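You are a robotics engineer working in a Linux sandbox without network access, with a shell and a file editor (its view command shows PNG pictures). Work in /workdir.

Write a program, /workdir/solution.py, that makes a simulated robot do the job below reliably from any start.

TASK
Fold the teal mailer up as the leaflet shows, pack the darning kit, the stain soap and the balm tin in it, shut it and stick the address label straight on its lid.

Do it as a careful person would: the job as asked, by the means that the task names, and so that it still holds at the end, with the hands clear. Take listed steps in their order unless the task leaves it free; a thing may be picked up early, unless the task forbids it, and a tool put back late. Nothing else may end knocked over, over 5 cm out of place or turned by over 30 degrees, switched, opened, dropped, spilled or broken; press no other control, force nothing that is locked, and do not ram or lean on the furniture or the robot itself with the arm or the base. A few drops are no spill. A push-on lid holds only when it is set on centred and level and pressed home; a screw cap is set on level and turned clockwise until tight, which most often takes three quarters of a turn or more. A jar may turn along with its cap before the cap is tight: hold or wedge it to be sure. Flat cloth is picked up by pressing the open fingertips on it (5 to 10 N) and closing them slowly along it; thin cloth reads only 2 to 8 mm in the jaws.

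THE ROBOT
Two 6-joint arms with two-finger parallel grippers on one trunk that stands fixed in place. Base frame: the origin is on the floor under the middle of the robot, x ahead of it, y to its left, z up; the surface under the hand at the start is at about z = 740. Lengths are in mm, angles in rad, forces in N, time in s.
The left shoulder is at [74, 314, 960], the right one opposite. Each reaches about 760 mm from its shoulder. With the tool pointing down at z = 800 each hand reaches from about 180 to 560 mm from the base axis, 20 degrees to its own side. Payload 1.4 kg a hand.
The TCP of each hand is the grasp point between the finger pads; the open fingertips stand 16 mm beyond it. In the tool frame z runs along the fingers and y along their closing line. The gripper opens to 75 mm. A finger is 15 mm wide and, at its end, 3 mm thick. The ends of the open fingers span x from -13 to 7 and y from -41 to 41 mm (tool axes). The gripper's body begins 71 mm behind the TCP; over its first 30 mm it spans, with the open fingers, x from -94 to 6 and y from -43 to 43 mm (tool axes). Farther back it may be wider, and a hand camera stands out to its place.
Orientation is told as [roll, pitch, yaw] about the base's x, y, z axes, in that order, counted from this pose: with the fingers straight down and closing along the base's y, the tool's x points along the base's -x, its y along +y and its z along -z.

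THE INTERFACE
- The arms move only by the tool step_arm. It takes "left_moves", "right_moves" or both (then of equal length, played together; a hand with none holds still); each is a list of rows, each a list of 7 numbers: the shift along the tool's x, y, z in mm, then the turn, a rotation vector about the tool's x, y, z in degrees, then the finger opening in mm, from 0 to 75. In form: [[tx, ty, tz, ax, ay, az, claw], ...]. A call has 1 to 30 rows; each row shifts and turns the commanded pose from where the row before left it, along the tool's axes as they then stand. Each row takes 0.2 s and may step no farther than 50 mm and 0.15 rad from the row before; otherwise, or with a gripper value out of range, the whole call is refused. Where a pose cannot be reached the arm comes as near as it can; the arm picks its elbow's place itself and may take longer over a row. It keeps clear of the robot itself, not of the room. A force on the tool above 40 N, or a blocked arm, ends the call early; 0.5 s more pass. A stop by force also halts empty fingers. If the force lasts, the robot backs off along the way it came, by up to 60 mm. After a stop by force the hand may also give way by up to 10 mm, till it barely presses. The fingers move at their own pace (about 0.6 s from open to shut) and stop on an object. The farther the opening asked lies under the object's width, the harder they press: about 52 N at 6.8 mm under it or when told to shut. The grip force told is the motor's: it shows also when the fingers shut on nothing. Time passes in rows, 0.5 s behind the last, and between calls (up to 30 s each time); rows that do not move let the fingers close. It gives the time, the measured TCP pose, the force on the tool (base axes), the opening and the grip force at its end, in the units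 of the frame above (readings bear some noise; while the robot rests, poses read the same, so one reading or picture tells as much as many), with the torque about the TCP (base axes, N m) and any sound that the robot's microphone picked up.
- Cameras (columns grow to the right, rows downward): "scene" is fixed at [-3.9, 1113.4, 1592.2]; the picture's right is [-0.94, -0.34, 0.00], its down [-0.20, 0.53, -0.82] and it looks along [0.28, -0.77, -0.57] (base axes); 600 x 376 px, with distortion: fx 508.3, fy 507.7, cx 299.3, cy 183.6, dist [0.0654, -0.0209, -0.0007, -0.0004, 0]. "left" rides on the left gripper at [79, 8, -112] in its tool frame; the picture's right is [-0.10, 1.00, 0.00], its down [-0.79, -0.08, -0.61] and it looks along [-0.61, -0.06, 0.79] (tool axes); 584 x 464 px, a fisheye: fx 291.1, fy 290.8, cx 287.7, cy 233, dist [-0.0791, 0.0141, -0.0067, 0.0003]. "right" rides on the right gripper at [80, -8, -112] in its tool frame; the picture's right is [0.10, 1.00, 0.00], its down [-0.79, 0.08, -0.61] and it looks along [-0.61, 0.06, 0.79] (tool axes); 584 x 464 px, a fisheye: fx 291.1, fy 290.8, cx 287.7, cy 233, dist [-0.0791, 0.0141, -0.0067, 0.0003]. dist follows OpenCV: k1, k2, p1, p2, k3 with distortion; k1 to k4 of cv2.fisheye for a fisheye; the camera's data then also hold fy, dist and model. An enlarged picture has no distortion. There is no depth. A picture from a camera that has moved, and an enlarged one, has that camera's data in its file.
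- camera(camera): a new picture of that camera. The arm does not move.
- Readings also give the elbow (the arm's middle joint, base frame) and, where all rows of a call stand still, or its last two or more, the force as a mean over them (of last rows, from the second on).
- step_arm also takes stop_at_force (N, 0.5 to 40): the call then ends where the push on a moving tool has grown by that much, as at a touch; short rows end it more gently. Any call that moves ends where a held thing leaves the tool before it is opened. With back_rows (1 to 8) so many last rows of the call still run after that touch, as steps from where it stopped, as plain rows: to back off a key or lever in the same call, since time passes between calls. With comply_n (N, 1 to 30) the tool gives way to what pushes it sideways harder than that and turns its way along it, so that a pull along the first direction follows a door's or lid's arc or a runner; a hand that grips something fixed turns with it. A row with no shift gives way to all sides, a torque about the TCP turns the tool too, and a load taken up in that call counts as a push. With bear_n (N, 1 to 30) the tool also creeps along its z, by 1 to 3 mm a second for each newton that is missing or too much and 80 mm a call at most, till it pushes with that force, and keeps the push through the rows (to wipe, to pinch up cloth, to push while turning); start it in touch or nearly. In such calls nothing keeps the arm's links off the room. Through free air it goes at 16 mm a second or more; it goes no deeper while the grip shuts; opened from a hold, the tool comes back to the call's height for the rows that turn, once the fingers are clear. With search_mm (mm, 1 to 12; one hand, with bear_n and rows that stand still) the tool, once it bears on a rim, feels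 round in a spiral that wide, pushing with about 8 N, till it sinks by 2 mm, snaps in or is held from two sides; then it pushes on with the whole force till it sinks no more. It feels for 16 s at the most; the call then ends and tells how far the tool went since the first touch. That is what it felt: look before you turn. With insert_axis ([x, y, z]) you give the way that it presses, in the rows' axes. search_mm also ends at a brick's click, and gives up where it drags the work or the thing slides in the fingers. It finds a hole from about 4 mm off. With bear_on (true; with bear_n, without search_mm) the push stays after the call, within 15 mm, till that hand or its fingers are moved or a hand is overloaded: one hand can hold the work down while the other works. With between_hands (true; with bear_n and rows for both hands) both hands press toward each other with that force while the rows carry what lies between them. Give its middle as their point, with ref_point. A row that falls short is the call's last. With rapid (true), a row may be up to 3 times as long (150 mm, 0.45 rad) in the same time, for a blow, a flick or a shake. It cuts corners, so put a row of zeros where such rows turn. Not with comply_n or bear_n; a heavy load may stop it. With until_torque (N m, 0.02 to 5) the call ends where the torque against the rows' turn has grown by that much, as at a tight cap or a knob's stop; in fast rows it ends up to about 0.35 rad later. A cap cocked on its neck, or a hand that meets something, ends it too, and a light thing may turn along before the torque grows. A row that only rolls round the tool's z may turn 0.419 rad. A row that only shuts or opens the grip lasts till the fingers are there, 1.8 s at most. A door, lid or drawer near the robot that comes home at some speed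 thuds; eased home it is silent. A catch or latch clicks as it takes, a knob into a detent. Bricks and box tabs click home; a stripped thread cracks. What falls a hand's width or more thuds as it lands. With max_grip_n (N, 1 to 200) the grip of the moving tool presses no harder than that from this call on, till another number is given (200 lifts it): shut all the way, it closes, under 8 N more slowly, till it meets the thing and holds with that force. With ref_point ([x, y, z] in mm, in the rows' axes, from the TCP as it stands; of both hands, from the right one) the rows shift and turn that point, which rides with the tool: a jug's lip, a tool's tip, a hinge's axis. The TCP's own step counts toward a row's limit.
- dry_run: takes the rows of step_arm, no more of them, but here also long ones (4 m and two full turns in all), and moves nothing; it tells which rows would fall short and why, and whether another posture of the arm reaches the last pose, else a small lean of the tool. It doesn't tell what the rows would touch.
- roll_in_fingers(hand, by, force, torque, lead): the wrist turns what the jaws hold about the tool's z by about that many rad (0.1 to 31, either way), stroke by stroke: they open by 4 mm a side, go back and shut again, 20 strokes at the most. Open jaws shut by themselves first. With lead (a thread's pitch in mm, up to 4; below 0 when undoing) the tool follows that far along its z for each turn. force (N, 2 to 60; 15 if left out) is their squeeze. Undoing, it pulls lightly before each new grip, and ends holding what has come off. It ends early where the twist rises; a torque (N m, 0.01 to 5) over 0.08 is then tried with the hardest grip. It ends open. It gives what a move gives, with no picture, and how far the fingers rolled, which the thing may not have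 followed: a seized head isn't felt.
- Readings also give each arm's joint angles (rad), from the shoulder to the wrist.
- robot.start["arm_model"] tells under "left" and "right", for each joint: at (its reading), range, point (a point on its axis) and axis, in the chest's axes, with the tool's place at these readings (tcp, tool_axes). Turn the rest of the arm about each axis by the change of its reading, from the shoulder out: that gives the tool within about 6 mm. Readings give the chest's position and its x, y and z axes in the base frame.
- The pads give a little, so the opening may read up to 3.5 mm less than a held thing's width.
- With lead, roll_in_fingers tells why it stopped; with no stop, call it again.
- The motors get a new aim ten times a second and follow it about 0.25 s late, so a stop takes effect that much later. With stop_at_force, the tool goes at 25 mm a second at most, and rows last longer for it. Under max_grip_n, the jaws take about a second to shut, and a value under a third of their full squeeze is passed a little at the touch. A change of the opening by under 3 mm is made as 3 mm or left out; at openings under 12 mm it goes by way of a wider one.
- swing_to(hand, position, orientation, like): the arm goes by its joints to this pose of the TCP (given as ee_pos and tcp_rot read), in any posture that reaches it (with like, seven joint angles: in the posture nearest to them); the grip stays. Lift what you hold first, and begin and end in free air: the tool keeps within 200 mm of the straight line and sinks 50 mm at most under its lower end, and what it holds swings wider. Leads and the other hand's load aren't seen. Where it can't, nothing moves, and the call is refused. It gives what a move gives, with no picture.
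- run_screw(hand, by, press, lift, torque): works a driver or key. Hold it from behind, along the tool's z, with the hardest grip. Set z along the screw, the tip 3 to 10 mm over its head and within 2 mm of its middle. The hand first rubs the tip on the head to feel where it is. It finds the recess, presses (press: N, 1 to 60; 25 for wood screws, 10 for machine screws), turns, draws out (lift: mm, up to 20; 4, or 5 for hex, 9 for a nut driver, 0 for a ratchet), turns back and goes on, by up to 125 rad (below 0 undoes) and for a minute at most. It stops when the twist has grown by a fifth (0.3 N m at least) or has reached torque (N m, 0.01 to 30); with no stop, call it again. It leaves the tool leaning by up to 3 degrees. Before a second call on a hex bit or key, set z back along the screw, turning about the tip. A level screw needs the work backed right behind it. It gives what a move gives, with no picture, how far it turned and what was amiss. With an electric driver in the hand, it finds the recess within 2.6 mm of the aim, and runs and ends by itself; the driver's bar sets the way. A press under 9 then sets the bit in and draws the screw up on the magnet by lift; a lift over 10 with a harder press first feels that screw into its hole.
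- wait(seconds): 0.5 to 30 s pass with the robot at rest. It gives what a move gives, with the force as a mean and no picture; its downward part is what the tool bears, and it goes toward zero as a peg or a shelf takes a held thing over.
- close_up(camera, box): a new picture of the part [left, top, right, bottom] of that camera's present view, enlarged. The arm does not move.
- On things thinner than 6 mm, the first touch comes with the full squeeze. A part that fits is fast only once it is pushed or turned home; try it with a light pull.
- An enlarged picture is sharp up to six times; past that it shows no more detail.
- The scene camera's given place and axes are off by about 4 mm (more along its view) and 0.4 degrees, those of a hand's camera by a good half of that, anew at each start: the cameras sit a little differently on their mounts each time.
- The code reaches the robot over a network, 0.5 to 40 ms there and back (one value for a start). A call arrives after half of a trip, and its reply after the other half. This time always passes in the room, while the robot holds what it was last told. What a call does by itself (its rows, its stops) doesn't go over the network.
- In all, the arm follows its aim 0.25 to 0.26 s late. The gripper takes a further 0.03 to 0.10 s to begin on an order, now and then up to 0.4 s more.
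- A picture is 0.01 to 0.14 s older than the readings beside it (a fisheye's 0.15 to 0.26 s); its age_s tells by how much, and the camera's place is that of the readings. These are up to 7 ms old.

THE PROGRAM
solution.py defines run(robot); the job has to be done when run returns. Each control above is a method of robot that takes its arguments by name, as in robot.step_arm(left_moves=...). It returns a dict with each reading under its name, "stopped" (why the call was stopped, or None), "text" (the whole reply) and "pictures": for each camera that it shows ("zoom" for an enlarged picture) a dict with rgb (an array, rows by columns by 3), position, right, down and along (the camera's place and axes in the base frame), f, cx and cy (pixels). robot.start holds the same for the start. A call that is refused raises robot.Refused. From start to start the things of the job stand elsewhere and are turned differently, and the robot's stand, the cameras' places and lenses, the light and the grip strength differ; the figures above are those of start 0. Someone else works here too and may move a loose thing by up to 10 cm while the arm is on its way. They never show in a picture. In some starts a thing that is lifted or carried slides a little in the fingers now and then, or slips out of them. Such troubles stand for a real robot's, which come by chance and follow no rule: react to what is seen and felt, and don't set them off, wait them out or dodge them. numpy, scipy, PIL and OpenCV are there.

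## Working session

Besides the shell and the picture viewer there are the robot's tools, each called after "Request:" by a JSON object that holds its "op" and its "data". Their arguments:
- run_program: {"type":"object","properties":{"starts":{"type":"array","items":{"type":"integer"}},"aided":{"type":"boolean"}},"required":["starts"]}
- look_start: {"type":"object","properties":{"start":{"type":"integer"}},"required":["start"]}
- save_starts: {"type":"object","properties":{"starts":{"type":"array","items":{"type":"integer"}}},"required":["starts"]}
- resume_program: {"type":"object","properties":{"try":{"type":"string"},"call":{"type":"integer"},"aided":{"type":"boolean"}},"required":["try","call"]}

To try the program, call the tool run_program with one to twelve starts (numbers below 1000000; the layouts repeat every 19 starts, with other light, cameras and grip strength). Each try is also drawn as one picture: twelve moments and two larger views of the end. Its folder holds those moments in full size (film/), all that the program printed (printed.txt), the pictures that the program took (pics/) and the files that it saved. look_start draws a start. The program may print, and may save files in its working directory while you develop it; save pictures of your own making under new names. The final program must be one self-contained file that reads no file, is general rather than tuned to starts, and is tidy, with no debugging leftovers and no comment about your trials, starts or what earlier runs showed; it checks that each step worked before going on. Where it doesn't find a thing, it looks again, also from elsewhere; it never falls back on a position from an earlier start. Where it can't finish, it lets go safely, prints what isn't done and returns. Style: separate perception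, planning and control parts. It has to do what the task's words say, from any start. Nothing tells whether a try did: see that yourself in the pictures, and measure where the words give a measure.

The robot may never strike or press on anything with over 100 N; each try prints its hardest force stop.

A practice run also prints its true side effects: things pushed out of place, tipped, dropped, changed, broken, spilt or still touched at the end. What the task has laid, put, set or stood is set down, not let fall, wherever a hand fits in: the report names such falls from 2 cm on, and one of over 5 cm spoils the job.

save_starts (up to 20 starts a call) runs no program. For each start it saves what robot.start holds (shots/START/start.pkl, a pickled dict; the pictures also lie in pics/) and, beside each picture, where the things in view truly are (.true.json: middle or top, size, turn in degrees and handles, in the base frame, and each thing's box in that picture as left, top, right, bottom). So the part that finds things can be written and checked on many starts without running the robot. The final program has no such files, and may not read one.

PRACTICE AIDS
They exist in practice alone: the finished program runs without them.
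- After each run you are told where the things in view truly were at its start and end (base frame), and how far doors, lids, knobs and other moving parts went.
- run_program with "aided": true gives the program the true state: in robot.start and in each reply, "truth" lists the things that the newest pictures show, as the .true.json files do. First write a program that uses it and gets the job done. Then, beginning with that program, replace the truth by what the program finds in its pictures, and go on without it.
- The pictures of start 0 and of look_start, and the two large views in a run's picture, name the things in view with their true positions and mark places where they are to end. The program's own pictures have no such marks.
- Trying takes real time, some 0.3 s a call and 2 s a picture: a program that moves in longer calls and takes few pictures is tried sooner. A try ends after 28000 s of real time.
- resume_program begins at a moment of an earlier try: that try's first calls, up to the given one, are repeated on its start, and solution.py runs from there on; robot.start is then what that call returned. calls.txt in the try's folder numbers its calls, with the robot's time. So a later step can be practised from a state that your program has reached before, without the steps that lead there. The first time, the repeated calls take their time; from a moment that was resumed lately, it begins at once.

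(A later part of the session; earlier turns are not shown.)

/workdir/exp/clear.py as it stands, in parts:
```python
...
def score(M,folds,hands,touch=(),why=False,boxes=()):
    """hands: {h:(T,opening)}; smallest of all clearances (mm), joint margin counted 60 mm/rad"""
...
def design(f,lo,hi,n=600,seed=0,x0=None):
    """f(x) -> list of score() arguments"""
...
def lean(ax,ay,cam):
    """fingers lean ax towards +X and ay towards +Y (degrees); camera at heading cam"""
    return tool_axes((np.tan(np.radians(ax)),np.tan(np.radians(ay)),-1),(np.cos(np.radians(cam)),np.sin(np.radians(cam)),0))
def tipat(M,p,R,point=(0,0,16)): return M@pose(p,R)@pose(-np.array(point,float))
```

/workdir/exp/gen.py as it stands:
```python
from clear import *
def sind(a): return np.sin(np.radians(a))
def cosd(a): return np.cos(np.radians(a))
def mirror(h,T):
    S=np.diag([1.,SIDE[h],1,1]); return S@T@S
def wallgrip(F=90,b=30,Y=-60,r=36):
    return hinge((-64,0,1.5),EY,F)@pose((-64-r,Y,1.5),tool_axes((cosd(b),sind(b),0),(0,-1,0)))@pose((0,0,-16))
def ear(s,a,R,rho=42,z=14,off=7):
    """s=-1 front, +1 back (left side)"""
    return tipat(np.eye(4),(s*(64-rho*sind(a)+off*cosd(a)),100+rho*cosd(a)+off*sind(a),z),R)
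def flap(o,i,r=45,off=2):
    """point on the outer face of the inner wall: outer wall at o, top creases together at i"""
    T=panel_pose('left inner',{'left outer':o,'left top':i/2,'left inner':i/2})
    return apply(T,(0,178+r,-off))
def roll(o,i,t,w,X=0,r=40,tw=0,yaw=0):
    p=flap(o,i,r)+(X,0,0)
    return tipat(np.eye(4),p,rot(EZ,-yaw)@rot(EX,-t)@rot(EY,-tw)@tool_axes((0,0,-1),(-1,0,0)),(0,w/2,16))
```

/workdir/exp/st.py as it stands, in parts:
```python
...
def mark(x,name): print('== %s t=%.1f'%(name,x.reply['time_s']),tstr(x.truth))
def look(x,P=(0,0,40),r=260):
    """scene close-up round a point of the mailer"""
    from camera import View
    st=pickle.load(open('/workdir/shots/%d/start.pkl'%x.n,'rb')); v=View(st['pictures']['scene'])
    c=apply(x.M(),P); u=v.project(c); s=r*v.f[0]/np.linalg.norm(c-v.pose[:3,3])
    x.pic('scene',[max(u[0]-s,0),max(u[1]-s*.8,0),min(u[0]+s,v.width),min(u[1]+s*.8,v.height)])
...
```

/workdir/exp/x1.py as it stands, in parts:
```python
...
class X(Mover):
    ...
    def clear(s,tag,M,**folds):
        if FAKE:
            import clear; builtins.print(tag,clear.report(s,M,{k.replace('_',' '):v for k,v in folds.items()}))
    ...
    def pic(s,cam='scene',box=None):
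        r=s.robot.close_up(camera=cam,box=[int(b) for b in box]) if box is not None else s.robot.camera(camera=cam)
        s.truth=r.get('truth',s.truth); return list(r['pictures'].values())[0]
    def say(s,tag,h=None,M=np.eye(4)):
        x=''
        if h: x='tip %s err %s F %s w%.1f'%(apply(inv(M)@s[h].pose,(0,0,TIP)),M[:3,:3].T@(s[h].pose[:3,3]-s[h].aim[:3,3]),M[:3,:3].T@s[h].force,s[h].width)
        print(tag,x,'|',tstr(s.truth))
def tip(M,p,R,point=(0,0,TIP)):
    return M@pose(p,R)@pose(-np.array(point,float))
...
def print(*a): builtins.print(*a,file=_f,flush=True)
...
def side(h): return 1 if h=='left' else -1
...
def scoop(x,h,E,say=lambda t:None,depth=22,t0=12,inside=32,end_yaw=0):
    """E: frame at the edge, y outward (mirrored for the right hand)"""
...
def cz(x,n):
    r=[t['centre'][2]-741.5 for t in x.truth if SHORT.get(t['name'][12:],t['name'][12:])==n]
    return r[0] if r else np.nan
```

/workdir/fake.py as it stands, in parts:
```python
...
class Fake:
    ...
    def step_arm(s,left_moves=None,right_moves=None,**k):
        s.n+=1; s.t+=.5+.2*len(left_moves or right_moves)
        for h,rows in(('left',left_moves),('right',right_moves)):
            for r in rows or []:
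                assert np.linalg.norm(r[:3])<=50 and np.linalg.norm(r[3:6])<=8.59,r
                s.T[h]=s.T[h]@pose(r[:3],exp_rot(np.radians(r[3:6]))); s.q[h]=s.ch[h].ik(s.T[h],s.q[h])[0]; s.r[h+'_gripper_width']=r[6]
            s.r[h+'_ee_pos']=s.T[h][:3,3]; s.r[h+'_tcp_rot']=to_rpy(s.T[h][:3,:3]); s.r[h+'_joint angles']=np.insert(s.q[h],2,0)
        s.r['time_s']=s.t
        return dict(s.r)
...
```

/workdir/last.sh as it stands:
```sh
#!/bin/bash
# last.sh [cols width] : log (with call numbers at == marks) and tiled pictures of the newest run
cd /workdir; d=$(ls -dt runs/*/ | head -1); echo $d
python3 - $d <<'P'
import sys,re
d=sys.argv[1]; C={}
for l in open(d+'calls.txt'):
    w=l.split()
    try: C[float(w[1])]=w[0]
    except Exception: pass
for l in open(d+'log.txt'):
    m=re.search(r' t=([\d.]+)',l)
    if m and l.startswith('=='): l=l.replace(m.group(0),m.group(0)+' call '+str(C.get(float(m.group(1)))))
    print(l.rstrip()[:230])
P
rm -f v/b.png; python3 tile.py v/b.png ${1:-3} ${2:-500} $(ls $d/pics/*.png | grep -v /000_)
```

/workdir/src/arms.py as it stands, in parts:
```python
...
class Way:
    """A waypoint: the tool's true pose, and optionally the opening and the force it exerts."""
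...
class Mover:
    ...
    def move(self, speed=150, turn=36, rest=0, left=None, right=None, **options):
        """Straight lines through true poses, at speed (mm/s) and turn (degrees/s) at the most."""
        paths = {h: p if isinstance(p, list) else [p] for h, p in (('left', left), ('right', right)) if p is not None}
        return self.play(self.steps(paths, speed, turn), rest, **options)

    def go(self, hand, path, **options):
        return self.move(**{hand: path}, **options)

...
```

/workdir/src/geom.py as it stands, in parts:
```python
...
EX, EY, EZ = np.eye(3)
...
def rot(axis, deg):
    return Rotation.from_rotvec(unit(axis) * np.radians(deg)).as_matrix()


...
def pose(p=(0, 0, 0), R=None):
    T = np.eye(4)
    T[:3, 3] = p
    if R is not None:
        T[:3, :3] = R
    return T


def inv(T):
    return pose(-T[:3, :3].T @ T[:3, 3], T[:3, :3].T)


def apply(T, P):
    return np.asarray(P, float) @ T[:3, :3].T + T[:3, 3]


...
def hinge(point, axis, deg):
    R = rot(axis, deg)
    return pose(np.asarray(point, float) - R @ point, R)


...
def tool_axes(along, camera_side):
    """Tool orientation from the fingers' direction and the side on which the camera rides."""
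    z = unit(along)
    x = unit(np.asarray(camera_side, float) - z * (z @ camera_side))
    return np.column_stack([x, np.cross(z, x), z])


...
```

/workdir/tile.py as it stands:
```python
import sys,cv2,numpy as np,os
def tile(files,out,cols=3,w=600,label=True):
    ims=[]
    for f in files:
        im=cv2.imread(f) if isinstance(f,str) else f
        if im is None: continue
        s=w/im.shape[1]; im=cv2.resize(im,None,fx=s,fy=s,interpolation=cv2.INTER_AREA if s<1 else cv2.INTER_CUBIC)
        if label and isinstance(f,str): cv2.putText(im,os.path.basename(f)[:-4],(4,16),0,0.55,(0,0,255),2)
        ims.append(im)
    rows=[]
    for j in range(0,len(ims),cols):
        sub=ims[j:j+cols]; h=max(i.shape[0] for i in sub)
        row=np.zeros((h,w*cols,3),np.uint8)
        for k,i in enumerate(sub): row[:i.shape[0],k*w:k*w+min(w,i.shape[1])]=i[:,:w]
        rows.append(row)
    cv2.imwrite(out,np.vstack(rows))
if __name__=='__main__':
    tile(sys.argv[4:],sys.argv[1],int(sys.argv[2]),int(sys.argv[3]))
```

View /workdir/v/b.png

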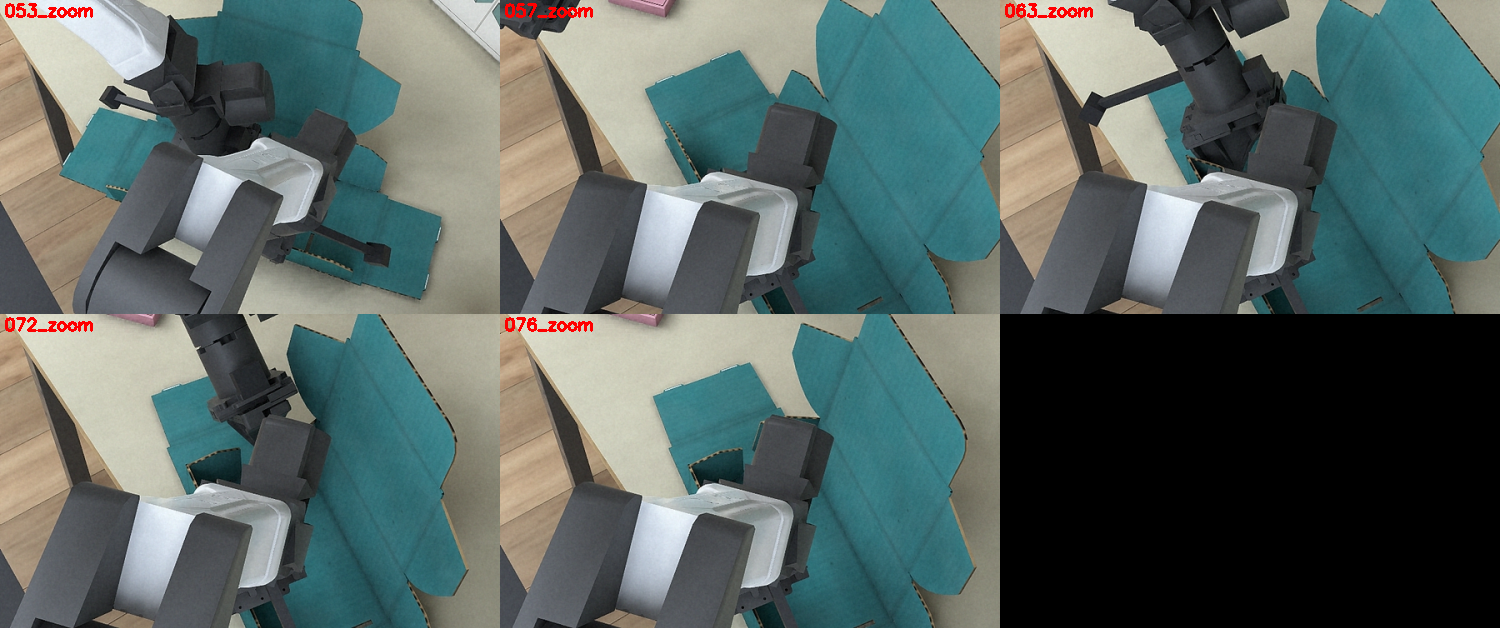

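```bash
cd /workdir
cat >> exp/st.py <<'E'
def s_scoop(x,h='left',X0=-10):
    M=x.M(); E=M@pose((X0-6,side(h)*243,0))
    scoop(x,h,E,lambda t:x.say(t,h,M)); mark(x,'flap scooped')
def s_roll(x,h='left',X0=-10):
    M=x.M()
    def r(o,i,t,w,rr=40,tw=10): return Way(M@mirror(h,roll(o,i,t,w,X0,rr,tw)),w)
    for P in ([r(20,0,55,75),r(45,0,40,60)],[r(70,0,28,50),r(90,0,15,40)],[r(92,30,15,40),r(92,60,12,40)],[r(92,90,8,30,48)],[r(92,120,0,0,48)],[r(92,150,-8,0,48)],[r(90,185,-12,0,48)]):
        x.go(h,P,speed=70,rest=2); x.say('roll',h,M); print('   ',x.reply['text'].split('sound')[-1][:80] if 'sound' in x.reply['text'] else '')
        look(x,(0,80,60),160)
    mark(x,'rolled')
E
cat > solution.py <<'E'
import sys; sys.path.insert(0,'/workdir/exp')
from st import *
def run(robot):
    x=X(robot)
    if FAKE:
        x.goal=pose((398,-1,740),rot(EZ,-10)); x.move(left=Way(tip(x.goal,(0,240,120),lean(5,-50,90)),0),right=Way(x.goal@wallgrip(90,Y=-35),0))
    x.pic('scene',[200,150,400,330])
    s_scoop(x); s_roll(x)
E
sed -i "s/s.r\['time_s'\]=s.t/s.r['time_s']=s.t/" fake.py; python3 fake.py
```

```text
[('s_roll', 96)] {'arms finger-body': 18.0, 'arms body-body': 11.0}
[('s_roll', 96)] {'arms body-body': 10.0}
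[('s_roll', 96)] {'arms body-finger': 18.0}
ok 24 calls 27 s
```

```bash
cd /workdir && sed -i 's/\[r(92,30,15,40),r(92,60,12,40)\],\[r(92,90,8,30,48)\],\[r(92,120,0,0,48)\],\[r(92,150,-8,0,48)\]/[r(92,30,20,40),r(92,60,22,40)],[r(92,90,20,30,45)],[r(92,120,10,0,45)],[r(92,150,-3,0,45)]/; s/r(90,185,-12,0,48)/r(90,185,-8,0,45)/' exp/st.py && python3 fake.py
```

```text
ok 24 calls 27 s
```

Request:
{"op": "resume_program", "data": {"try": "032_start9", "call": 55, "aided": true}}

```text
start 9: the program ran to its end; ended at 194 s after 23 calls; force stops 0; side effects: care parcel front is still touched; picture: runs/033_start9/film.png
truly, at the start (base frame, mm): teal mailer middle [436.0, 37.0, 741.0], turned -104.0 degrees; darning kit middle [434.0, 381.0, 748.0], turned -53.0 degrees; teal mailer inside top [440.0, 36.0, 743.0], turned -104.0 degrees; stain soap middle [655.0, 276.0, 748.0], turned -172.0 degrees; balm tin middle [629.0, 367.0, 748.0], turned 85.0 degrees; address label middle [432.0, -355.0, 815.0], turned -90.0 degrees; teal mailer left front ear middle [373.0, 185.0, 741.0], turned to -0.0 degrees (shut 90.0, open 0.0); label feeder middle [470.0, -354.0, 777.0], turned -90.0 degrees; teal mailer left wall top middle [478.0, 207.0, 741.0], turned to 0.0 degrees (shut 90.0, open 0.0); teal mailer left inner wall middle [486.0, 243.0, 741.0], turned to 0.0 degrees (shut 90.0, open 0.0); teal mailer left outer wall middle [469.0, 171.0, 741.0], turned to 0.0 degrees (shut 90.0, open 0.0); teal mailer front wall middle [341.0, 60.0, 741.0], turned to 0.0 degrees (shut 90.0, open 0.0); teal mailer right inner wall middle [385.0, -168.0, 741.0], turned to 0.0 degrees (shut 90.0, open 0.0); teal mailer left back ear middle [560.0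, 139.0, 741.0], turned to 0.0 degrees (shut 90.0, open 0.0); teal mailer right wall top middle [394.0, -133.0, 741.0], turned to 0.0 degrees (shut 90.0, open 0.0); teal mailer right front ear middle [311.0, -65.0, 741.0], turned to -0.0 degrees (shut 90.0, open 0.0)
truly, at the end (base frame, mm): teal mailer middle [398.0, -1.0, 741.0], turned -100.0 degrees; darning kit middle [434.0, 381.0, 748.0], turned -53.0 degrees; teal mailer inside top [402.0, -2.0, 743.0], turned -100.0 degrees; stain soap middle [655.0, 276.0, 748.0], turned -172.0 degrees; balm tin middle [629.0, 367.0, 748.0], turned 85.0 degrees; address label middle [432.0, -355.0, 815.0], turned -90.0 degrees; teal mailer left front ear middle [382.0, 107.0, 773.0], turned to 81.4 degrees (shut 90.0, open 0.0); teal mailer front wall middle [336.0, 10.0, 775.0], turned to 91.4 degrees (shut 90.0, open 0.0); teal mailer left back ear middle [462.0, 99.0, 780.0], turned to 69.3 degrees (shut 90.0, open 0.0); teal mailer left outer wall middle [422.0, 134.0, 741.0], turned to -0.0 degrees (shut 90.0, open 0.0); teal mailer right front ear middle [314.0, -117.0, 774.0], turned to 1.1 degrees (shut 90.0, open 0.0); teal mailer left wall top middle [428.0, 171.0, 742.0], turned to 0.7 degrees (shut 90.0, open 0.0); teal mailer right outer wall middle [375.0, -137.0, 742.0], turned to 0.3 degrees (shut 90.0, open 0.0); teal mailer back wall middle [470.0, -14.0, 775.0], turned to 75.2 degrees (shut 90.0, open 0.0); teal mailer left inner wall middle [434.0, 207.0, 742.0], turned to 0.8 degrees (shut 90.0, open 0.0); teal mailer left lid wing middle [503.0, 97.0, 871.0], turned to 25.7 degrees (shut 90.0, open 0.0)
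truly, parts that move: teal mailer left front ear turns from 90 (shut) to 0 (open) degrees: -0 at the start, -0 to 136.9 on the way, 81.4 at the end; teal mailer left wall top turns from 90 (shut) to 0 (open) degrees: 0 at the start, 0 to 2.6 on the way, 0.7 at the end; teal mailer left inner wall turns from 90 (shut) to 0 (open) degrees: 0 at the start, 0 to 2.2 on the way, 0.8 at the end; teal mailer left outer wall turns from 90 (shut) to 0 (open) degrees: 0 at the start, 0 to 4 on the way, -0 at the end; teal mailer front wall turns from 90 (shut) to 0 (open) degrees: 0 at the start, 0 to 91.4 on the way, 91.4 at the end; teal mailer right inner wall turns from 90 (shut) to 0 (open) degrees: 0 at the start, 0 to 0.6 on the way, 0.6 at the end; teal mailer left back ear turns from 90 (shut) to 0 (open) degrees: 0 at the start, 0 to 117.5 on the way, 69.3 at the end; teal mailer right wall top turns from 90 (shut) to 0 (open) degrees: 0 at the start, 0 to 0.8 on the way, 0.7 at the end
```

```bash
cd /workdir && ./last.sh 4 400
```

```text
runs/033_start9/
in tip [-21.4 203.9   5.9] err [ 0.8 17.2  1.2] F [0.7 3.6 0.3] w75.0 | [398.0, -1.0, 741.0] -10 t0 B=75.2 F=91.4 lbe=69.3 lfe=81.4 lt=0.3 rfe=1.1 ro=0.3 rt=0.7
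lift tip [-22.2 203.1  21.4] err [-0.1 16.5 -5.2] F [ 0.2  3.6 -0.8] w75.0 | [398.0, -1.0, 741.0] -10 t0 B=75.2 F=91.4 lbe=69.3 lfe=81.4 li=2.2 lo=4 lt=2.6 rfe=1.1 ro=0.3 rt=0.7
twist tip [-21.  187.2  23.1] err [ 0.5  2.  -0.6] F [ 2.5 -0.6 -1.5] w75.0 | [398.0, -1.0, 741.0] -10 t0 B=75.2 F=91.4 lbe=69.3 lfe=81.4 li=0.8 lt=0.7 rfe=1.1 ro=0.3 rt=0.7
tilt tip [-18.6 198.2  48.3] err [ 0.4 -0.5  0.1] F [-1.8 -0.5  0.8] w75.0 | [398.0, -1.0, 741.0] -10 t0 B=75.2 F=91.4 lbe=69.3 lfe=81.4 li=0.8 lt=0.7 rfe=1.1 ro=0.3 rt=0.7
slide tip [-16.6 190.8  46.1] err [-0.8  0.5  2.8] F [-4.2 -2.2  1.7] w75.0 | [398.0, -1.0, 741.0] -10 t0 B=75.2 F=91.4 lbe=69.3 lfe=81.4 li=0.8 lt=0.7 rfe=1.1 ro=0.3 rt=0.7
== flap scooped t=182.3 call 64 [398.0, -1.0, 741.0] -10 t0 B=75.2 F=91.4 lbe=69.3 lfe=81.4 li=0.8 lt=0.7 rfe=1.1 ro=0.3 rt=0.7
roll tip [-10.  164.2  99.4] err [-0.1  0.4 -0.3] F [ 3.   1.2 -0.3] w60.0 | [398.0, -1.0, 741.0] -10 t0 B=75.2 F=91.4 lbe=69.3 lfe=81.4 li=0.8 lt=0.7 lw=25.7 rfe=1.1 ro=0.3

roll tip [-10.4  86.6 124.3] err [-0.6 -0.5  2.6] F [-1.6  0.4  0.1] w39.6 | [398.0, -1.0, 741.0] -10 t0 B=75.2 F=91.4 L=0.5 lbe=69.3 lfe=81.4 lw=25.7 rbe=-1.2 rfe=1.1 ro=0.3 rt=0.7

roll tip [ -8.8  46.  107.4] err [1.2 1.3 2.6] F [0.4 0.2 1.1] w39.6 | [398.0, -1.0, 741.0] -10 t0 B=75.2 F=91.4 L=0.5 lbe=69.3 lfe=81.4 lw=25.7 rbe=-1.2 rfe=1.1 ro=0.3 rt=0.7

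roll tip [-9.6 36.8 85.4] err [0.4 0.5 4.1] F [0.3 0.5 0.8] w30.2 | [398.0, -1.0, 741.0] -10 t0 B=75.2 F=91.4 L=0.5 lbe=69.3 lfe=81.4 lw=25.7 rbe=-1.2 rfe=1.1 ro=0.3 rt=0.7

roll tip [-10.   55.   53.9] err [-0.1  0.6  2. ] F [-1.   0.5  0.1] w0.0 | [398.0, -1.0, 741.0] -10 t0 B=75.2 F=91.4 L=0.5 lbe=69.3 lfe=81.4 lt=0.7 lw=25.7 rfe=1.1 ro=0.3 rt=0.7

roll tip [-8.8 70.3 35.1] err [1.1 0.8 2.2] F [-1.9  0.9 -0.2] w0.0 | [398.0, -1.0, 741.0] -10 t0 B=75.2 F=91.4 L=0.5 lbe=69.3 lfe=81.4 li=0.8 lt=0.7 lw=25.7 rfe=1.1 ro=0.3

roll tip [-7.1 93.8 28.3] err [ 2.8 -2.6  4.2] F [ 0.7 -0.8  0.9] w0.0 | [398.0, -1.0, 741.0] -10 t0 B=75.2 F=91.4 lbe=69.3 lfe=81.4 li=0.8 lt=0.7 lw=25.7 rfe=1.1 ro=0.3 rt=0.7

== rolled t=194.0 call 78 [398.0, -1.0, 741.0] -10 t0 B=75.2 F=91.4 lbe=69.3 lfe=81.4 li=0.8 lt=0.7 lw=25.7 rfe=1.1 ro=0.3 rt=0.7
```

View /workdir/v/b.png

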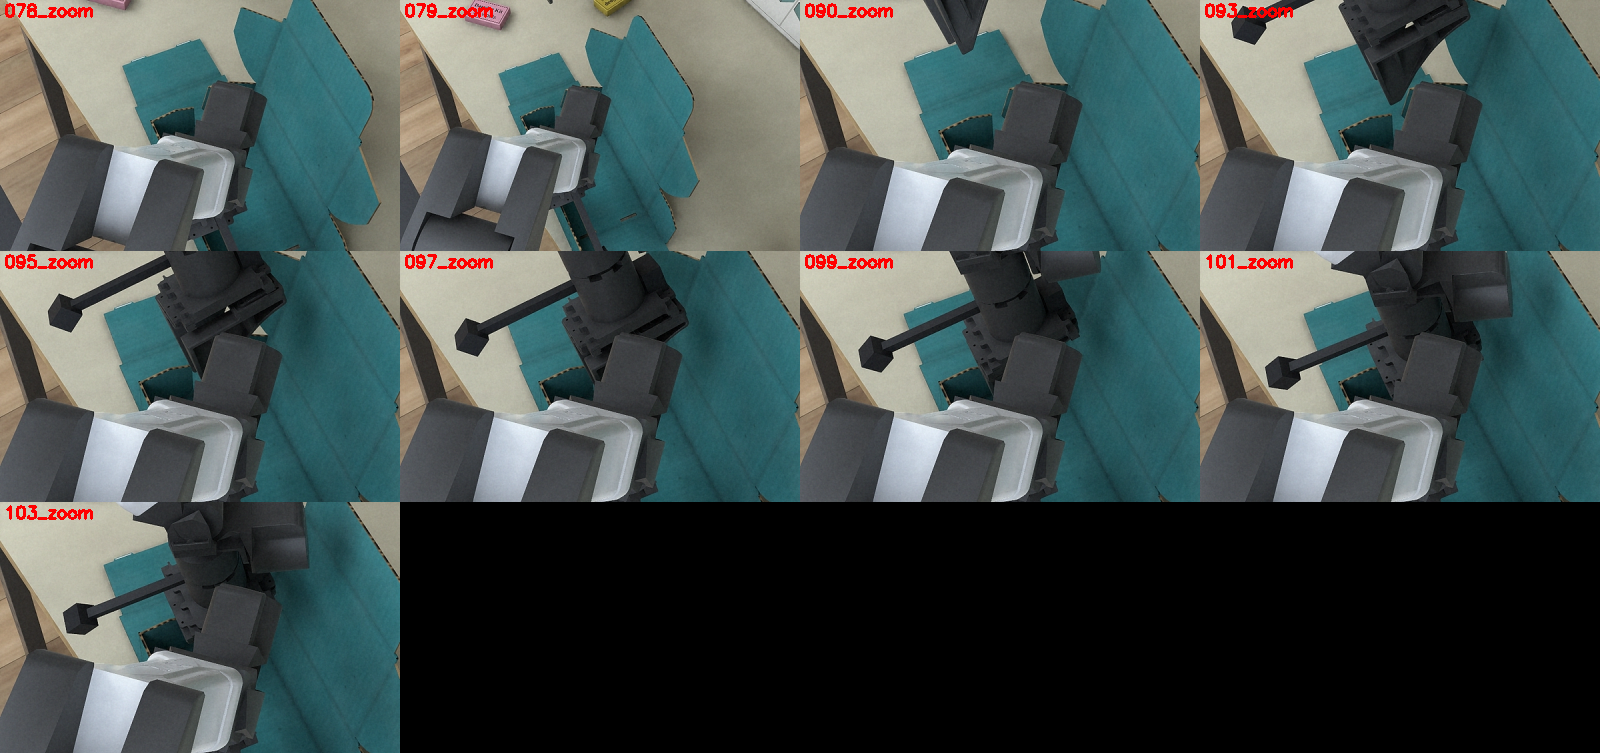

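```bash
cd /workdir
cat >> exp/st.py <<'E'
def other(h): return 'left' if h=='right' else 'right'
def s_present(x,h='left',X0=-10,tilt=9,pivot=159):
    M=x.M(); o=other(h); A=x[o].aim; s=side(h)
    def u(Y,z): return Way(M@mirror(h,tip(np.eye(4),(X0,Y,z),rot(EX,-56)@tool_axes((0,0,-1),(-1,0,0)),(0,37.5,16))),75)
    x.go(h,[u(290,50),u(265,14)])
    x.go(o,[Way(push=(0,0,0)),M@hinge((0,-s*pivot,0),EX,s*tilt)@inv(M)@A],rest=2,turn=15); x.say('rolled',o,M); look(x,(0,120,40),200); print('height',cz(x,h[0]+'i'))
    x.go(h,u(200,12),rest=1,speed=80); x.say('under',h,M)
    x.go(o,[A,Way(push=(0,0,-14))],rest=1,turn=15); x.say('back',o,M); mark(x,'presented')
E
sed -i 's/s_scoop(x); s_roll(x)/s_present(x); s_roll(x)/' solution.py; python3 fake.py
```

```text
FAIL Trouble('the left hand cannot reach [439. 265. 847.] [-0.2  1.   1.1  1.6  0.7 -1.2]') [('solution.py', 8), ('st.py', 103)]
```

Request:
{"op": "resume_program", "data": {"try": "032_start9", "call": 55, "aided": true}}

```text
start 9: the program crashed; ended at 170 s after 1 calls; force stops 0; side effects: care parcel front is still touched; picture: runs/034_start9/film.png
truly, at the start (base frame, mm): teal mailer middle [436.0, 37.0, 741.0], turned -104.0 degrees; darning kit middle [434.0, 381.0, 748.0], turned -53.0 degrees; teal mailer inside top [440.0, 36.0, 743.0], turned -104.0 degrees; stain soap middle [655.0, 276.0, 748.0], turned -172.0 degrees; balm tin middle [629.0, 367.0, 748.0], turned 85.0 degrees; address label middle [432.0, -355.0, 815.0], turned -90.0 degrees; teal mailer left front ear middle [373.0, 185.0, 741.0], turned to -0.0 degrees (shut 90.0, open 0.0); label feeder middle [470.0, -354.0, 777.0], turned -90.0 degrees; teal mailer left wall top middle [478.0, 207.0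, 741.0], turned to 0.0 degrees (shut 90.0, open 0.0); teal mailer left inner wall middle [486.0, 243.0, 741.0], turned to 0.0 degrees (shut 90.0, open 0.0); teal mailer left outer wall middle [469.0, 171.0, 741.0], turned to 0.0 degrees (shut 90.0, open 0.0); teal mailer front wall middle [341.0, 60.0, 741.0], turned to 0.0 degrees (shut 90.0, open 0.0); teal mailer right inner wall middle [385.0, -168.0, 741.0], turned to 0.0 degrees (shut 90.0, open 0.0); teal mailer left back ear middle [560.0, 139.0, 741.0], turned to 0.0 degrees (shut 90.0, open 0.0); teal mailer right wall top middle [394.0, -133.0, 741.0], turned to 0.0 degrees (shut 90.0, open 0.0); teal mailer right front ear middle [311.0, -65.0, 741.0], turned to -0.0 degrees (shut 90.0, open 0.0)
truly, at the end (base frame, mm): teal mailer middle [398.0, -1.0, 741.0], turned -100.0 degrees; darning kit middle [434.0, 381.0, 748.0], turned -53.0 degrees; teal mailer inside top [402.0, -2.0, 743.0], turned -100.0 degrees; stain soap middle [655.0, 276.0, 748.0], turned -172.0 degrees; balm tin middle [629.0, 367.0, 748.0], turned 85.0 degrees; address label middle [432.0, -355.0, 815.0], turned -90.0 degrees; teal mailer front wall middle [336.0, 10.0, 775.0], turned to 91.3 degrees (shut 90.0, open 0.0); teal mailer right front ear middle [314.0, -117.0, 774.0], turned to 1.1 degrees (shut 90.0, open 0.0); teal mailer right outer wall middle [374.0, -137.0, 742.0], turned to 0.3 degrees (shut 90.0, open 0.0); teal mailer back wall middle [470.0, -14.0, 775.0], turned to 75.2 degrees (shut 90.0, open 0.0); teal mailer right wall top middle [368.0, -174.0, 742.0], turned to 0.7 degrees (shut 90.0, open 0.0); teal mailer left inner wall middle [435.0, 207.0, 742.0], turned to -0.0 degrees (shut 90.0, open 0.0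); teal mailer left front ear middle [382.0, 107.0, 774.0], turned to 81.4 degrees (shut 90.0, open 0.0); teal mailer left lid wing middle [504.0, 97.0, 871.0], turned to 25.7 degrees (shut 90.0, open 0.0); teal mailer right back ear middle [448.0, -141.0, 773.0], turned to -1.2 degrees (shut 90.0, open 0.0); teal mailer left wall top middle [429.0, 171.0, 742.0], turned to 0.3 degrees (shut 90.0, open 0.0)
truly, parts that move: teal mailer left front ear turns from 90 (shut) to 0 (open) degrees: -0 at the start, -0 to 81.4 on the way, 81.4 at the end; teal mailer left wall top turns from 90 (shut) to 0 (open) degrees: 0 at the start, 0 to 0.3 on the way, 0.3 at the end; teal mailer left inner wall turns from 90 (shut) to 0 (open) degrees: 0 at the start, 0 to 0 on the way, -0 at the end; teal mailer left outer wall turns from 90 (shut) to 0 (open) degrees: 0 at the start, 0 to 0 on the way, 0 at the end; teal mailer front wall turns from 90 (shut) to 0 (open) degrees: 0 at the start, 0 to 91.3 on the way, 91.3 at the end; teal mailer right inner wall turns from 90 (shut) to 0 (open) degrees: 0 at the start, 0 to 0 on the way, 0 at the end; teal mailer left back ear turns from 90 (shut) to 0 (open) degrees: 0 at the start, 0 to 0 on the way, 0 at the end; teal mailer right wall top turns from 90 (shut) to 0 (open) degrees: 0 at the start, 0 to 0.7 on the way, 0.7 at the end
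Traceback (most recent call last):
  File "solution.py", line 8, in run
    s_present(x); s_roll(x)
    ~~~~~~~~~^^^
  File "/workdir/exp/st.py", line 103, in s_present
    x.go(h,[u(290,50),u(265,14)])
    ~~~~^^^^^^^^^^^^^^^^^^^^^^^^^
  File "/workdir/src/arms.py", line 157, in go
    return self.move(**{hand: path}, **options)
           ~~~~~~~~~^^^^^^^^^^^^^^^^^^^^^^^^^^^
  File "/workdir/src/arms.py", line 154, in move
    return self.play(self.steps(paths, speed, turn), rest, **options)
                     ~~~~~~~~~~^^^^^^^^^^^^^^^^^^^^
  File "/workdir/src/arms.py", line 122, in steps
    raise Trouble(f'the {h} hand cannot reach {np.round(way.T[:3, 3])} {np.round(q[h], 2)}')
arms.Trouble: the left hand cannot reach [477. 263. 855.] [-0.1  1.   0.9  1.6  0.7 -1.4]
```

```bash
cd /workdir && ./last.sh 4 400
```

```text
runs/034_start9/
```

View /workdir/v/b.png

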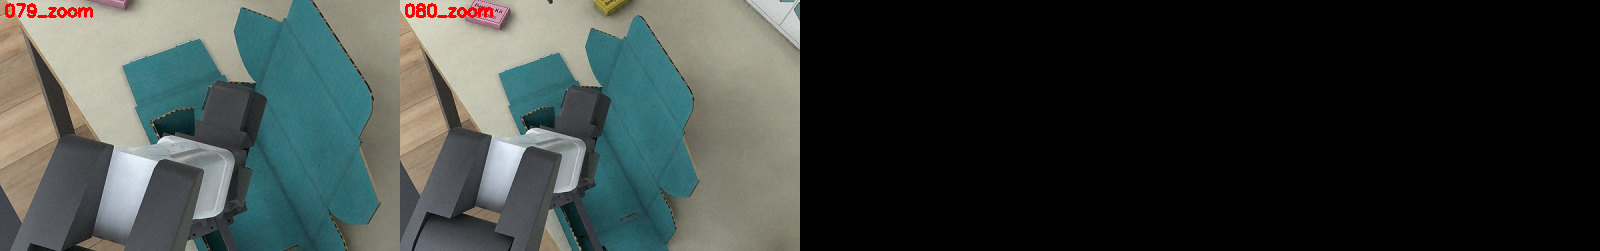

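```bash
cd /workdir && sed -i 's/rot(EX,-56)@tool_axes((0,0,-1),(-1,0,0)),(0,37.5,16)/rot(EZ,15)@rot(EX,-55)@rot(EY,-10)@tool_axes((0,0,-1),(-1,0,0)),(0,37.5,16)/' exp/st.py && python3 fake.py
```

```text
ok 21 calls 25 s
```

Request:
{"op": "resume_program", "data": {"try": "032_start9", "call": 55, "aided": true}}

```text
start 9: the program ran to its end; ended at 192 s after 20 calls; force stops 0; side effects: care parcel front is still touched; care parcel left inner is still touched; picture: runs/035_start9/film.png
truly, at the start (base frame, mm): teal mailer middle [436.0, 37.0, 741.0], turned -104.0 degrees; darning kit middle [434.0, 381.0, 748.0], turned -53.0 degrees; teal mailer inside top [440.0, 36.0, 743.0], turned -104.0 degrees; stain soap middle [655.0, 276.0, 748.0], turned -172.0 degrees; balm tin middle [629.0, 367.0, 748.0], turned 85.0 degrees; address label middle [432.0, -355.0, 815.0], turned -90.0 degrees; teal mailer left front ear middle [373.0, 185.0, 741.0], turned to -0.0 degrees (shut 90.0, open 0.0); label feeder middle [470.0, -354.0, 777.0], turned -90.0 degrees; teal mailer left wall top middle [478.0, 207.0, 741.0], turned to 0.0 degrees (shut 90.0, open 0.0); teal mailer left inner wall middle [486.0, 243.0, 741.0], turned to 0.0 degrees (shut 90.0, open 0.0); teal mailer left outer wall middle [469.0, 171.0, 741.0], turned to 0.0 degrees (shut 90.0, open 0.0); teal mailer front wall middle [341.0, 60.0, 741.0], turned to 0.0 degrees (shut 90.0, open 0.0); teal mailer right inner wall middle [385.0, -168.0, 741.0], turned to 0.0 degrees (shut 90.0, open 0.0); teal mailer left back ear middle [560.0, 139.0, 741.0], turned to 0.0 degrees (shut 90.0, open 0.0); teal mailer right wall top middle [394.0, -133.0, 741.0], turned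 to 0.0 degrees (shut 90.0, open 0.0); teal mailer right front ear middle [311.0, -65.0, 741.0], turned to -0.0 degrees (shut 90.0, open 0.0)
truly, at the end (base frame, mm): teal mailer middle [385.0, 3.0, 741.0], turned -97.0 degrees; darning kit middle [434.0, 381.0, 748.0], turned -53.0 degrees; teal mailer inside top [389.0, 2.0, 743.0], turned -97.0 degrees; stain soap middle [655.0, 276.0, 748.0], turned -172.0 degrees; balm tin middle [629.0, 367.0, 748.0], turned 85.0 degrees; address label middle [432.0, -355.0, 815.0], turned -90.0 degrees; teal mailer left inner wall middle [393.0, 72.0, 802.0], turned to 95.5 degrees (shut 90.0, open 0.0); teal mailer left wall top middle [397.0, 104.0, 813.0], turned to 18.3 degrees (shut 90.0, open 0.0); teal mailer front wall middle [323.0, 10.0, 775.0], turned to 91.7 degrees (shut 90.0, open 0.0); teal mailer left outer wall middle [397.0, 105.0, 776.0], turned to 90.4 degrees (shut 90.0, open 0.0); teal mailer left front ear middle [363.0, 106.0, 773.0], turned to 90.0 degrees (shut 90.0, open 0.0); teal mailer left back ear middle [445.0, 96.0, 782.0], turned to 91.7 degrees (shut 90.0, open 0.0); teal mailer right front ear middle [308.0, -118.0, 774.0], turned to 1.1 degrees (shut 90.0, open 0.0); teal mailer back wall middle [460.0, -6.0, 774.0], turned to 70.2 degrees (shut 90.0, open 0.0); teal mailer right outer wall middle [369.0, -134.0, 742.0], turned to 0.7 degrees (shut 90.0, open 0.0); teal mailer left lid wing middle [496.0, 105.0, 869.0], turned to 25.7 degrees (shut 90.0, open 0.0)
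truly, parts that move: teal mailer left front ear turns from 90 (shut) to 0 (open) degrees: -0 at the start, -0 to 91.5 on the way, 90 at the end; teal mailer left wall top turns from 90 (shut) to 0 (open) degrees: 0 at the start, 0 to 45.5 on the way, 18.3 at the end; teal mailer left inner wall turns from 90 (shut) to 0 (open) degrees: 0 at the start, 0 to 95.5 on the way, 95.5 at the end; teal mailer left outer wall turns from 90 (shut) to 0 (open) degrees: 0 at the start, -0.8 to 90.4 on the way, 90.4 at the end; teal mailer front wall turns from 90 (shut) to 0 (open) degrees: 0 at the start, 0 to 92.2 on the way, 91.7 at the end; teal mailer right inner wall turns from 90 (shut) to 0 (open) degrees: 0 at the start, 0 to 0 on the way, 0 at the end; teal mailer left back ear turns from 90 (shut) to 0 (open) degrees: 0 at the start, 0 to 97 on the way, 91.7 at the end; teal mailer right wall top turns from 90 (shut) to 0 (open) degrees: 0 at the start, 0 to 4.1 on the way, 4.1 at the end
```

```bash
cd /workdir && ./last.sh 4 400
```

```text
runs/035_start9/
rolled tip [-72.9 -49.3  59.8] err [14.8  3.2  2.4] F [2.1 1.9 2. ] w2.6 | [384.0, 1.0, 761.0] -6 t7 B=75.1 F=92.2 lfe=81.4 lo=-0.8 lt=0.3 rbe=-1.2 rfe=1.1 ro=2 rt=4.1
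height 45.5
under tip [ -6.2 180.4  41.9] err [-1.8  1.2 -0.8] F [1.1 1.1 0.5] w75.0 | [384.0, 1.0, 761.0] -6 t7 B=75.1 F=92.2 lbe=69.3 lfe=81.4 lo=-0.8 lt=0.3 rfe=1.1 ro=2 rt=4.1
back tip [-75.1 -43.   43.9] err [12.9  1.6  3.7] F [-2.5 -2.9 16.2] w2.9 | [385.0, 3.0, 741.0] -7 t0 B=75.1 F=91.5 lbe=69.3 lfe=81.8 li=7.7 lo=6.8 lt=8.6 lw=25.7 rfe=1.1 ro=0.7
== presented t=180.1 call 61 [385.0, 3.0, 741.0] -7 t0 B=75.1 F=91.5 lbe=69.3 lfe=81.8 li=7.7 lo=6.8 lt=8.6 lw=25.7 rfe=1.1 ro=0.7
roll tip [-10.  170.   93.2] err [-0.1  5.9 -6.2] F [ 1.6  1.9 -2.1] w60.6 | [385.0, 3.0, 741.0] -7 t0 B=75.1 F=90 lbe=69.3 lfe=84.1 li=11.8 lo=28.1 lt=13.2 lw=25.7 rfe=1.1 ro=0.7

roll tip [-10.9  92.2 120.7] err [-1.   4.8 -1. ] F [-2.6  1.7 -1. ] w40.6 | [385.0, 3.0, 741.0] -7 t0 B=69.6 F=92.1 lbe=85.5 lfe=89.3 li=6.4 lo=79.9 lt=7.3 lw=25.7 rfe=1.1 ro=0.7

roll tip [-10.5  52.3 110.5] err [-0.6  7.2  5.9] F [0.1 2.2 3. ] w40.6 | [385.0, 3.0, 741.0] -7 t0 F=92.1 L=0.5 lbe=93.7 lfe=89.7 li=14 lo=90.1 lt=30.9 lw=25.7 rfe=1.1 ro=0.7

roll tip [-10.3  42.   89.2] err [-0.4  5.5  7.9] F [-2.3  2.1  3.9] w29.8 | [385.0, 3.0, 741.0] -7 t0 B=69.7 F=92.1 lbe=97 lfe=89.8 li=32.8 lo=90.3 lt=45.5 lw=25.7 rfe=1.1 ro=0.7

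roll tip [-8.9 47.  67.7] err [ 0.9 -6.8 15.6] F [-3.3  1.3  5.2] w0.0 | [385.0, 3.0, 741.0] -7 t0 B=69.8 F=92.1 lbe=94.6 lfe=89.9 li=68.4 lo=90.3 lt=32.3 lw=25.7 rfe=1.1 ro=0.7

roll tip [-7.4 52.1 59. ] err [  2.3 -16.2  26. ] F [-4.1 -0.3  9.3] w0.0 | [385.0, 3.0, 741.0] -7 t0 B=69.9 F=91.7 lbe=92.6 lfe=91.5 li=88 lo=90.4 lt=22.6 lw=25.7 rfe=1.1 ro=0.7

roll tip [-6.7 54.8 56.4] err [  2.9 -39.2  32.4] F [-2.3 -5.  13.6] w0.0 | [385.0, 3.0, 741.0] -7 t0 B=70.2 F=91.7 lbe=91.7 lfe=90 li=95.5 lo=90.4 lt=18.3 lw=25.7 rfe=1.1 ro=0.7

== rolled t=191.9 call 75 [385.0, 3.0, 741.0] -7 t0 B=70.2 F=91.7 lbe=91.7 lfe=90 li=95.5 lo=90.4 lt=18.3 lw=25.7 rfe=1.1 ro=0.7
```

View /workdir/v/b.png

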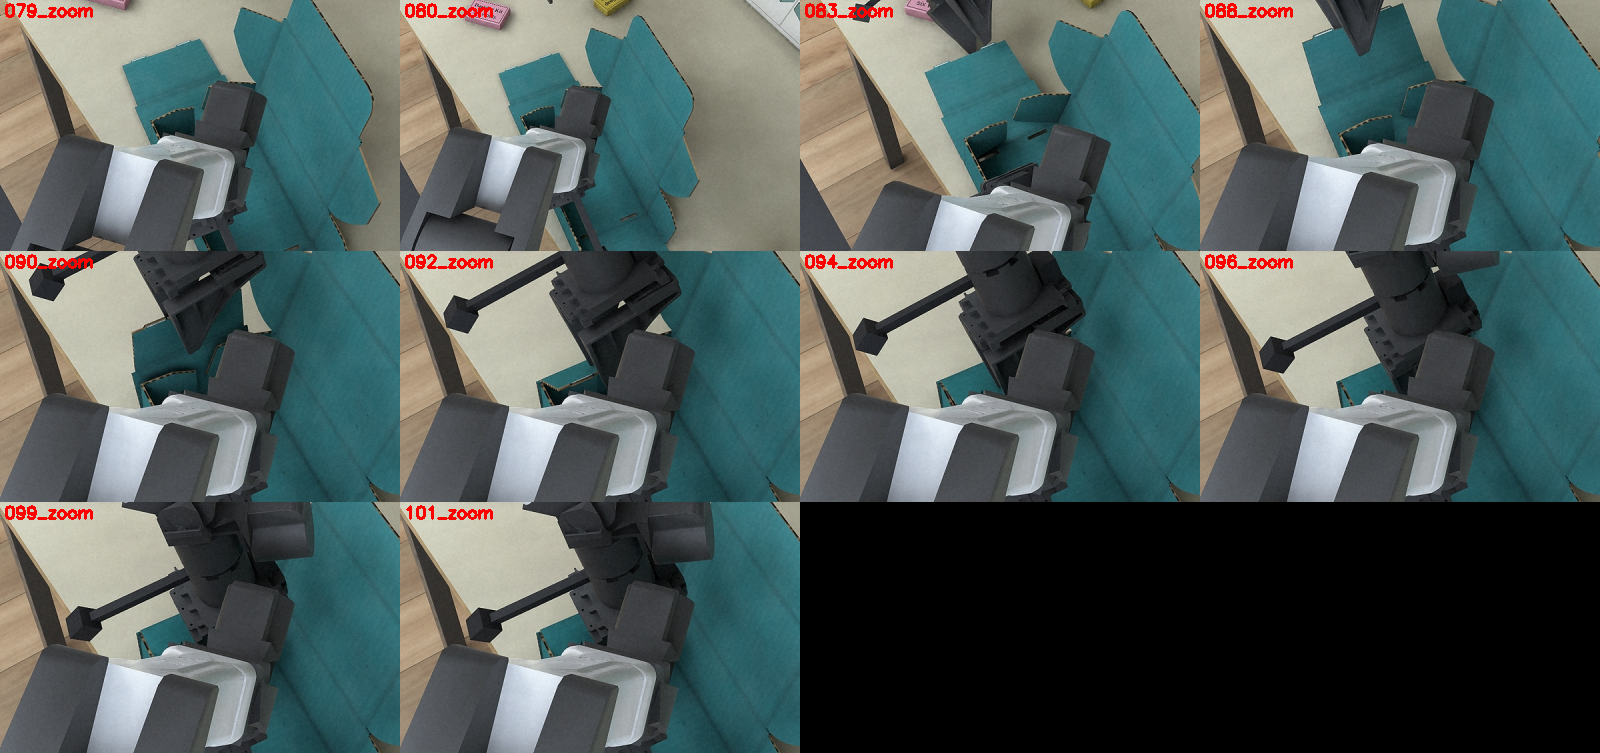

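```bash
cd /workdir
cat >> exp/gen.py <<'E'
NAT=tool_axes((0,0,-1),(-1,0,0))
def backear(a,l0=50,l1=30,yaw=0,pitch=0,rho=42,z=14,off=7):
    l=np.interp(a,[60,120],[l0,l1])
    return ear(1,a,rot(EZ,yaw+max(a-90,0))@rot(EX,-l)@rot(EY,-pitch)@NAT,rho,z,off)
def frontpush(F,b=30,Y=-50,pitch=5,r=50,w=24):
    p=apply(hinge((-64,0,1.5),EY,F),(-64-r,Y,0))
    R=rot(EY,-pitch)@tool_axes((0,sind(b),-cosd(b)),(0,-1,0))
    return tipat(np.eye(4),p,R,(0,-np.sign(R[0,1])*w/2,16))
def bothears(pitch=26,z=3,X=0,Y=101):
    return tipat(np.eye(4),(X,Y,z),rot(EY,-pitch)@NAT)
E
cat > /tmp/s2.py <<'E'
import sys; sys.path.insert(0,'/workdir/exp'); sys.path.insert(0,'/workdir/src')
from gen import *
m=lambda T:mirror('right',T)
def f(x):
    M=pose((x[0],x[1],740),rot(EZ,x[2])); P=(tipat(M,(x[3],x[4],3),lean(*x[5:8])),0); f0={'back':70}
    yield M,{**f0,'front':85},{'left':P,'right':(M@wallgrip(85),3)},(('right','front'),'right front ear')
    yield M,{**f0,'front':140},{'left':P,'right':(M@frontpush(140,*x[8:11]),24)},(('right','front'),'right front ear')
    f0['front']=78
    for a,rho in ((-45,60),(90,42),(160,42)):
        yield M,{**f0,'right front ear':max(a,0)},{'left':P,'right':(M@m(ear(-1,a,lean(*x[11:14]),rho)),0)},(('right','front'),'right front ear','right outer','right top','right inner')
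    f0['right front ear']=82
    for a,rho in ((-35,60),(30,42),(90,42),(160,42)):
        yield M,{**f0,'right back ear':max(a,0)},{'left':P,'right':(M@m(backear(a,*x[14:18],rho=rho)),0)},(('right','back'),'right back ear','right outer','right top','right inner','right front ear')
for s in range(2): design(f,[370,-20,-5, 10,30,-10,-45,90, 0,-70,-10, -20,-55,90, 30,10,-20,-20],[440,80,30, 40,85,30,0,200, 35,-30,30, 30,-20,200, 60,45,30,30],2500,s)
E
python3 /tmp/s2.py
```

```text
[371.67, 16.78, 29.58, 18.68, 85.0, 18.25, -26.0, 193.33, 33.13, -39.0, 24.16, 3.32, -33.07, 117.73, 42.64, 10.41, 21.65, 9.79] [(16, 'left/left wing'), (16, 'left/left front ear'), (16, 'left/front'), (16, 'left/front'), (16, 'left/front'), (16, 'left/front'), (16, 'left/front'), (16, 'left/front'), (16, 'left/front')]
[413.49, 48.42, 3.79, 40.0, 84.13, 18.92, -37.6, 115.36, 15.8, -66.49, 15.68, -0.64, -33.76, 109.75, 46.66, 11.57, -13.79, 25.38] [(26, 'left/left outer'), (25, 'left/front'), (26, 'left/left outer'), (26, 'left/left outer'), (26, 'left/left outer'), (26, 'left/left outer'), (26, 'left/left outer'), (26, 'left/left outer'), (25, 'right/front')]
```

```bash
cd /workdir && sed -i 's/\[370,-20,-5, 10,30,-10,-45,90, 0,-70,-10,/[390,0,-5, 10,25,-10,-50,90, 0,-50,-10,/; s/\[440,80,30, 40,85,30,0,200,/[440,70,20, 30,40,30,0,200,/' /tmp/s2.py && python3 /tmp/s2.py
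```

```text
[413.72, 64.62, -2.96, 15.4, 32.16, 16.08, -25.58, 183.9, 34.48, -49.99, 23.46, 6.19, -51.68, 197.75, 54.83, 24.75, -14.14, 19.29] [(13, 'left/left wing'), (13, 'left/front'), (13, 'left/left wing'), (13, 'left/left wing'), (13, 'left/left wing'), (13, 'left/left wing'), (13, 'left/left wing'), (13, 'left/left wing'), (13, 'left/left wing')]
[425.51, 9.72, 10.47, 23.71, 29.09, 21.01, -28.35, 197.55, 19.98, -47.41, 8.71, 26.62, -45.73, 199.58, 60.0, 21.91, 20.53, -6.96] [(13, 'left/lid'), (13, 'left/front'), (13, 'left/lid'), (13, 'left/lid'), (13, 'left/lid'), (13, 'left/lid'), (13, 'left/lid'), (13, 'left/lid'), (13, 'arms body-cam')]
```

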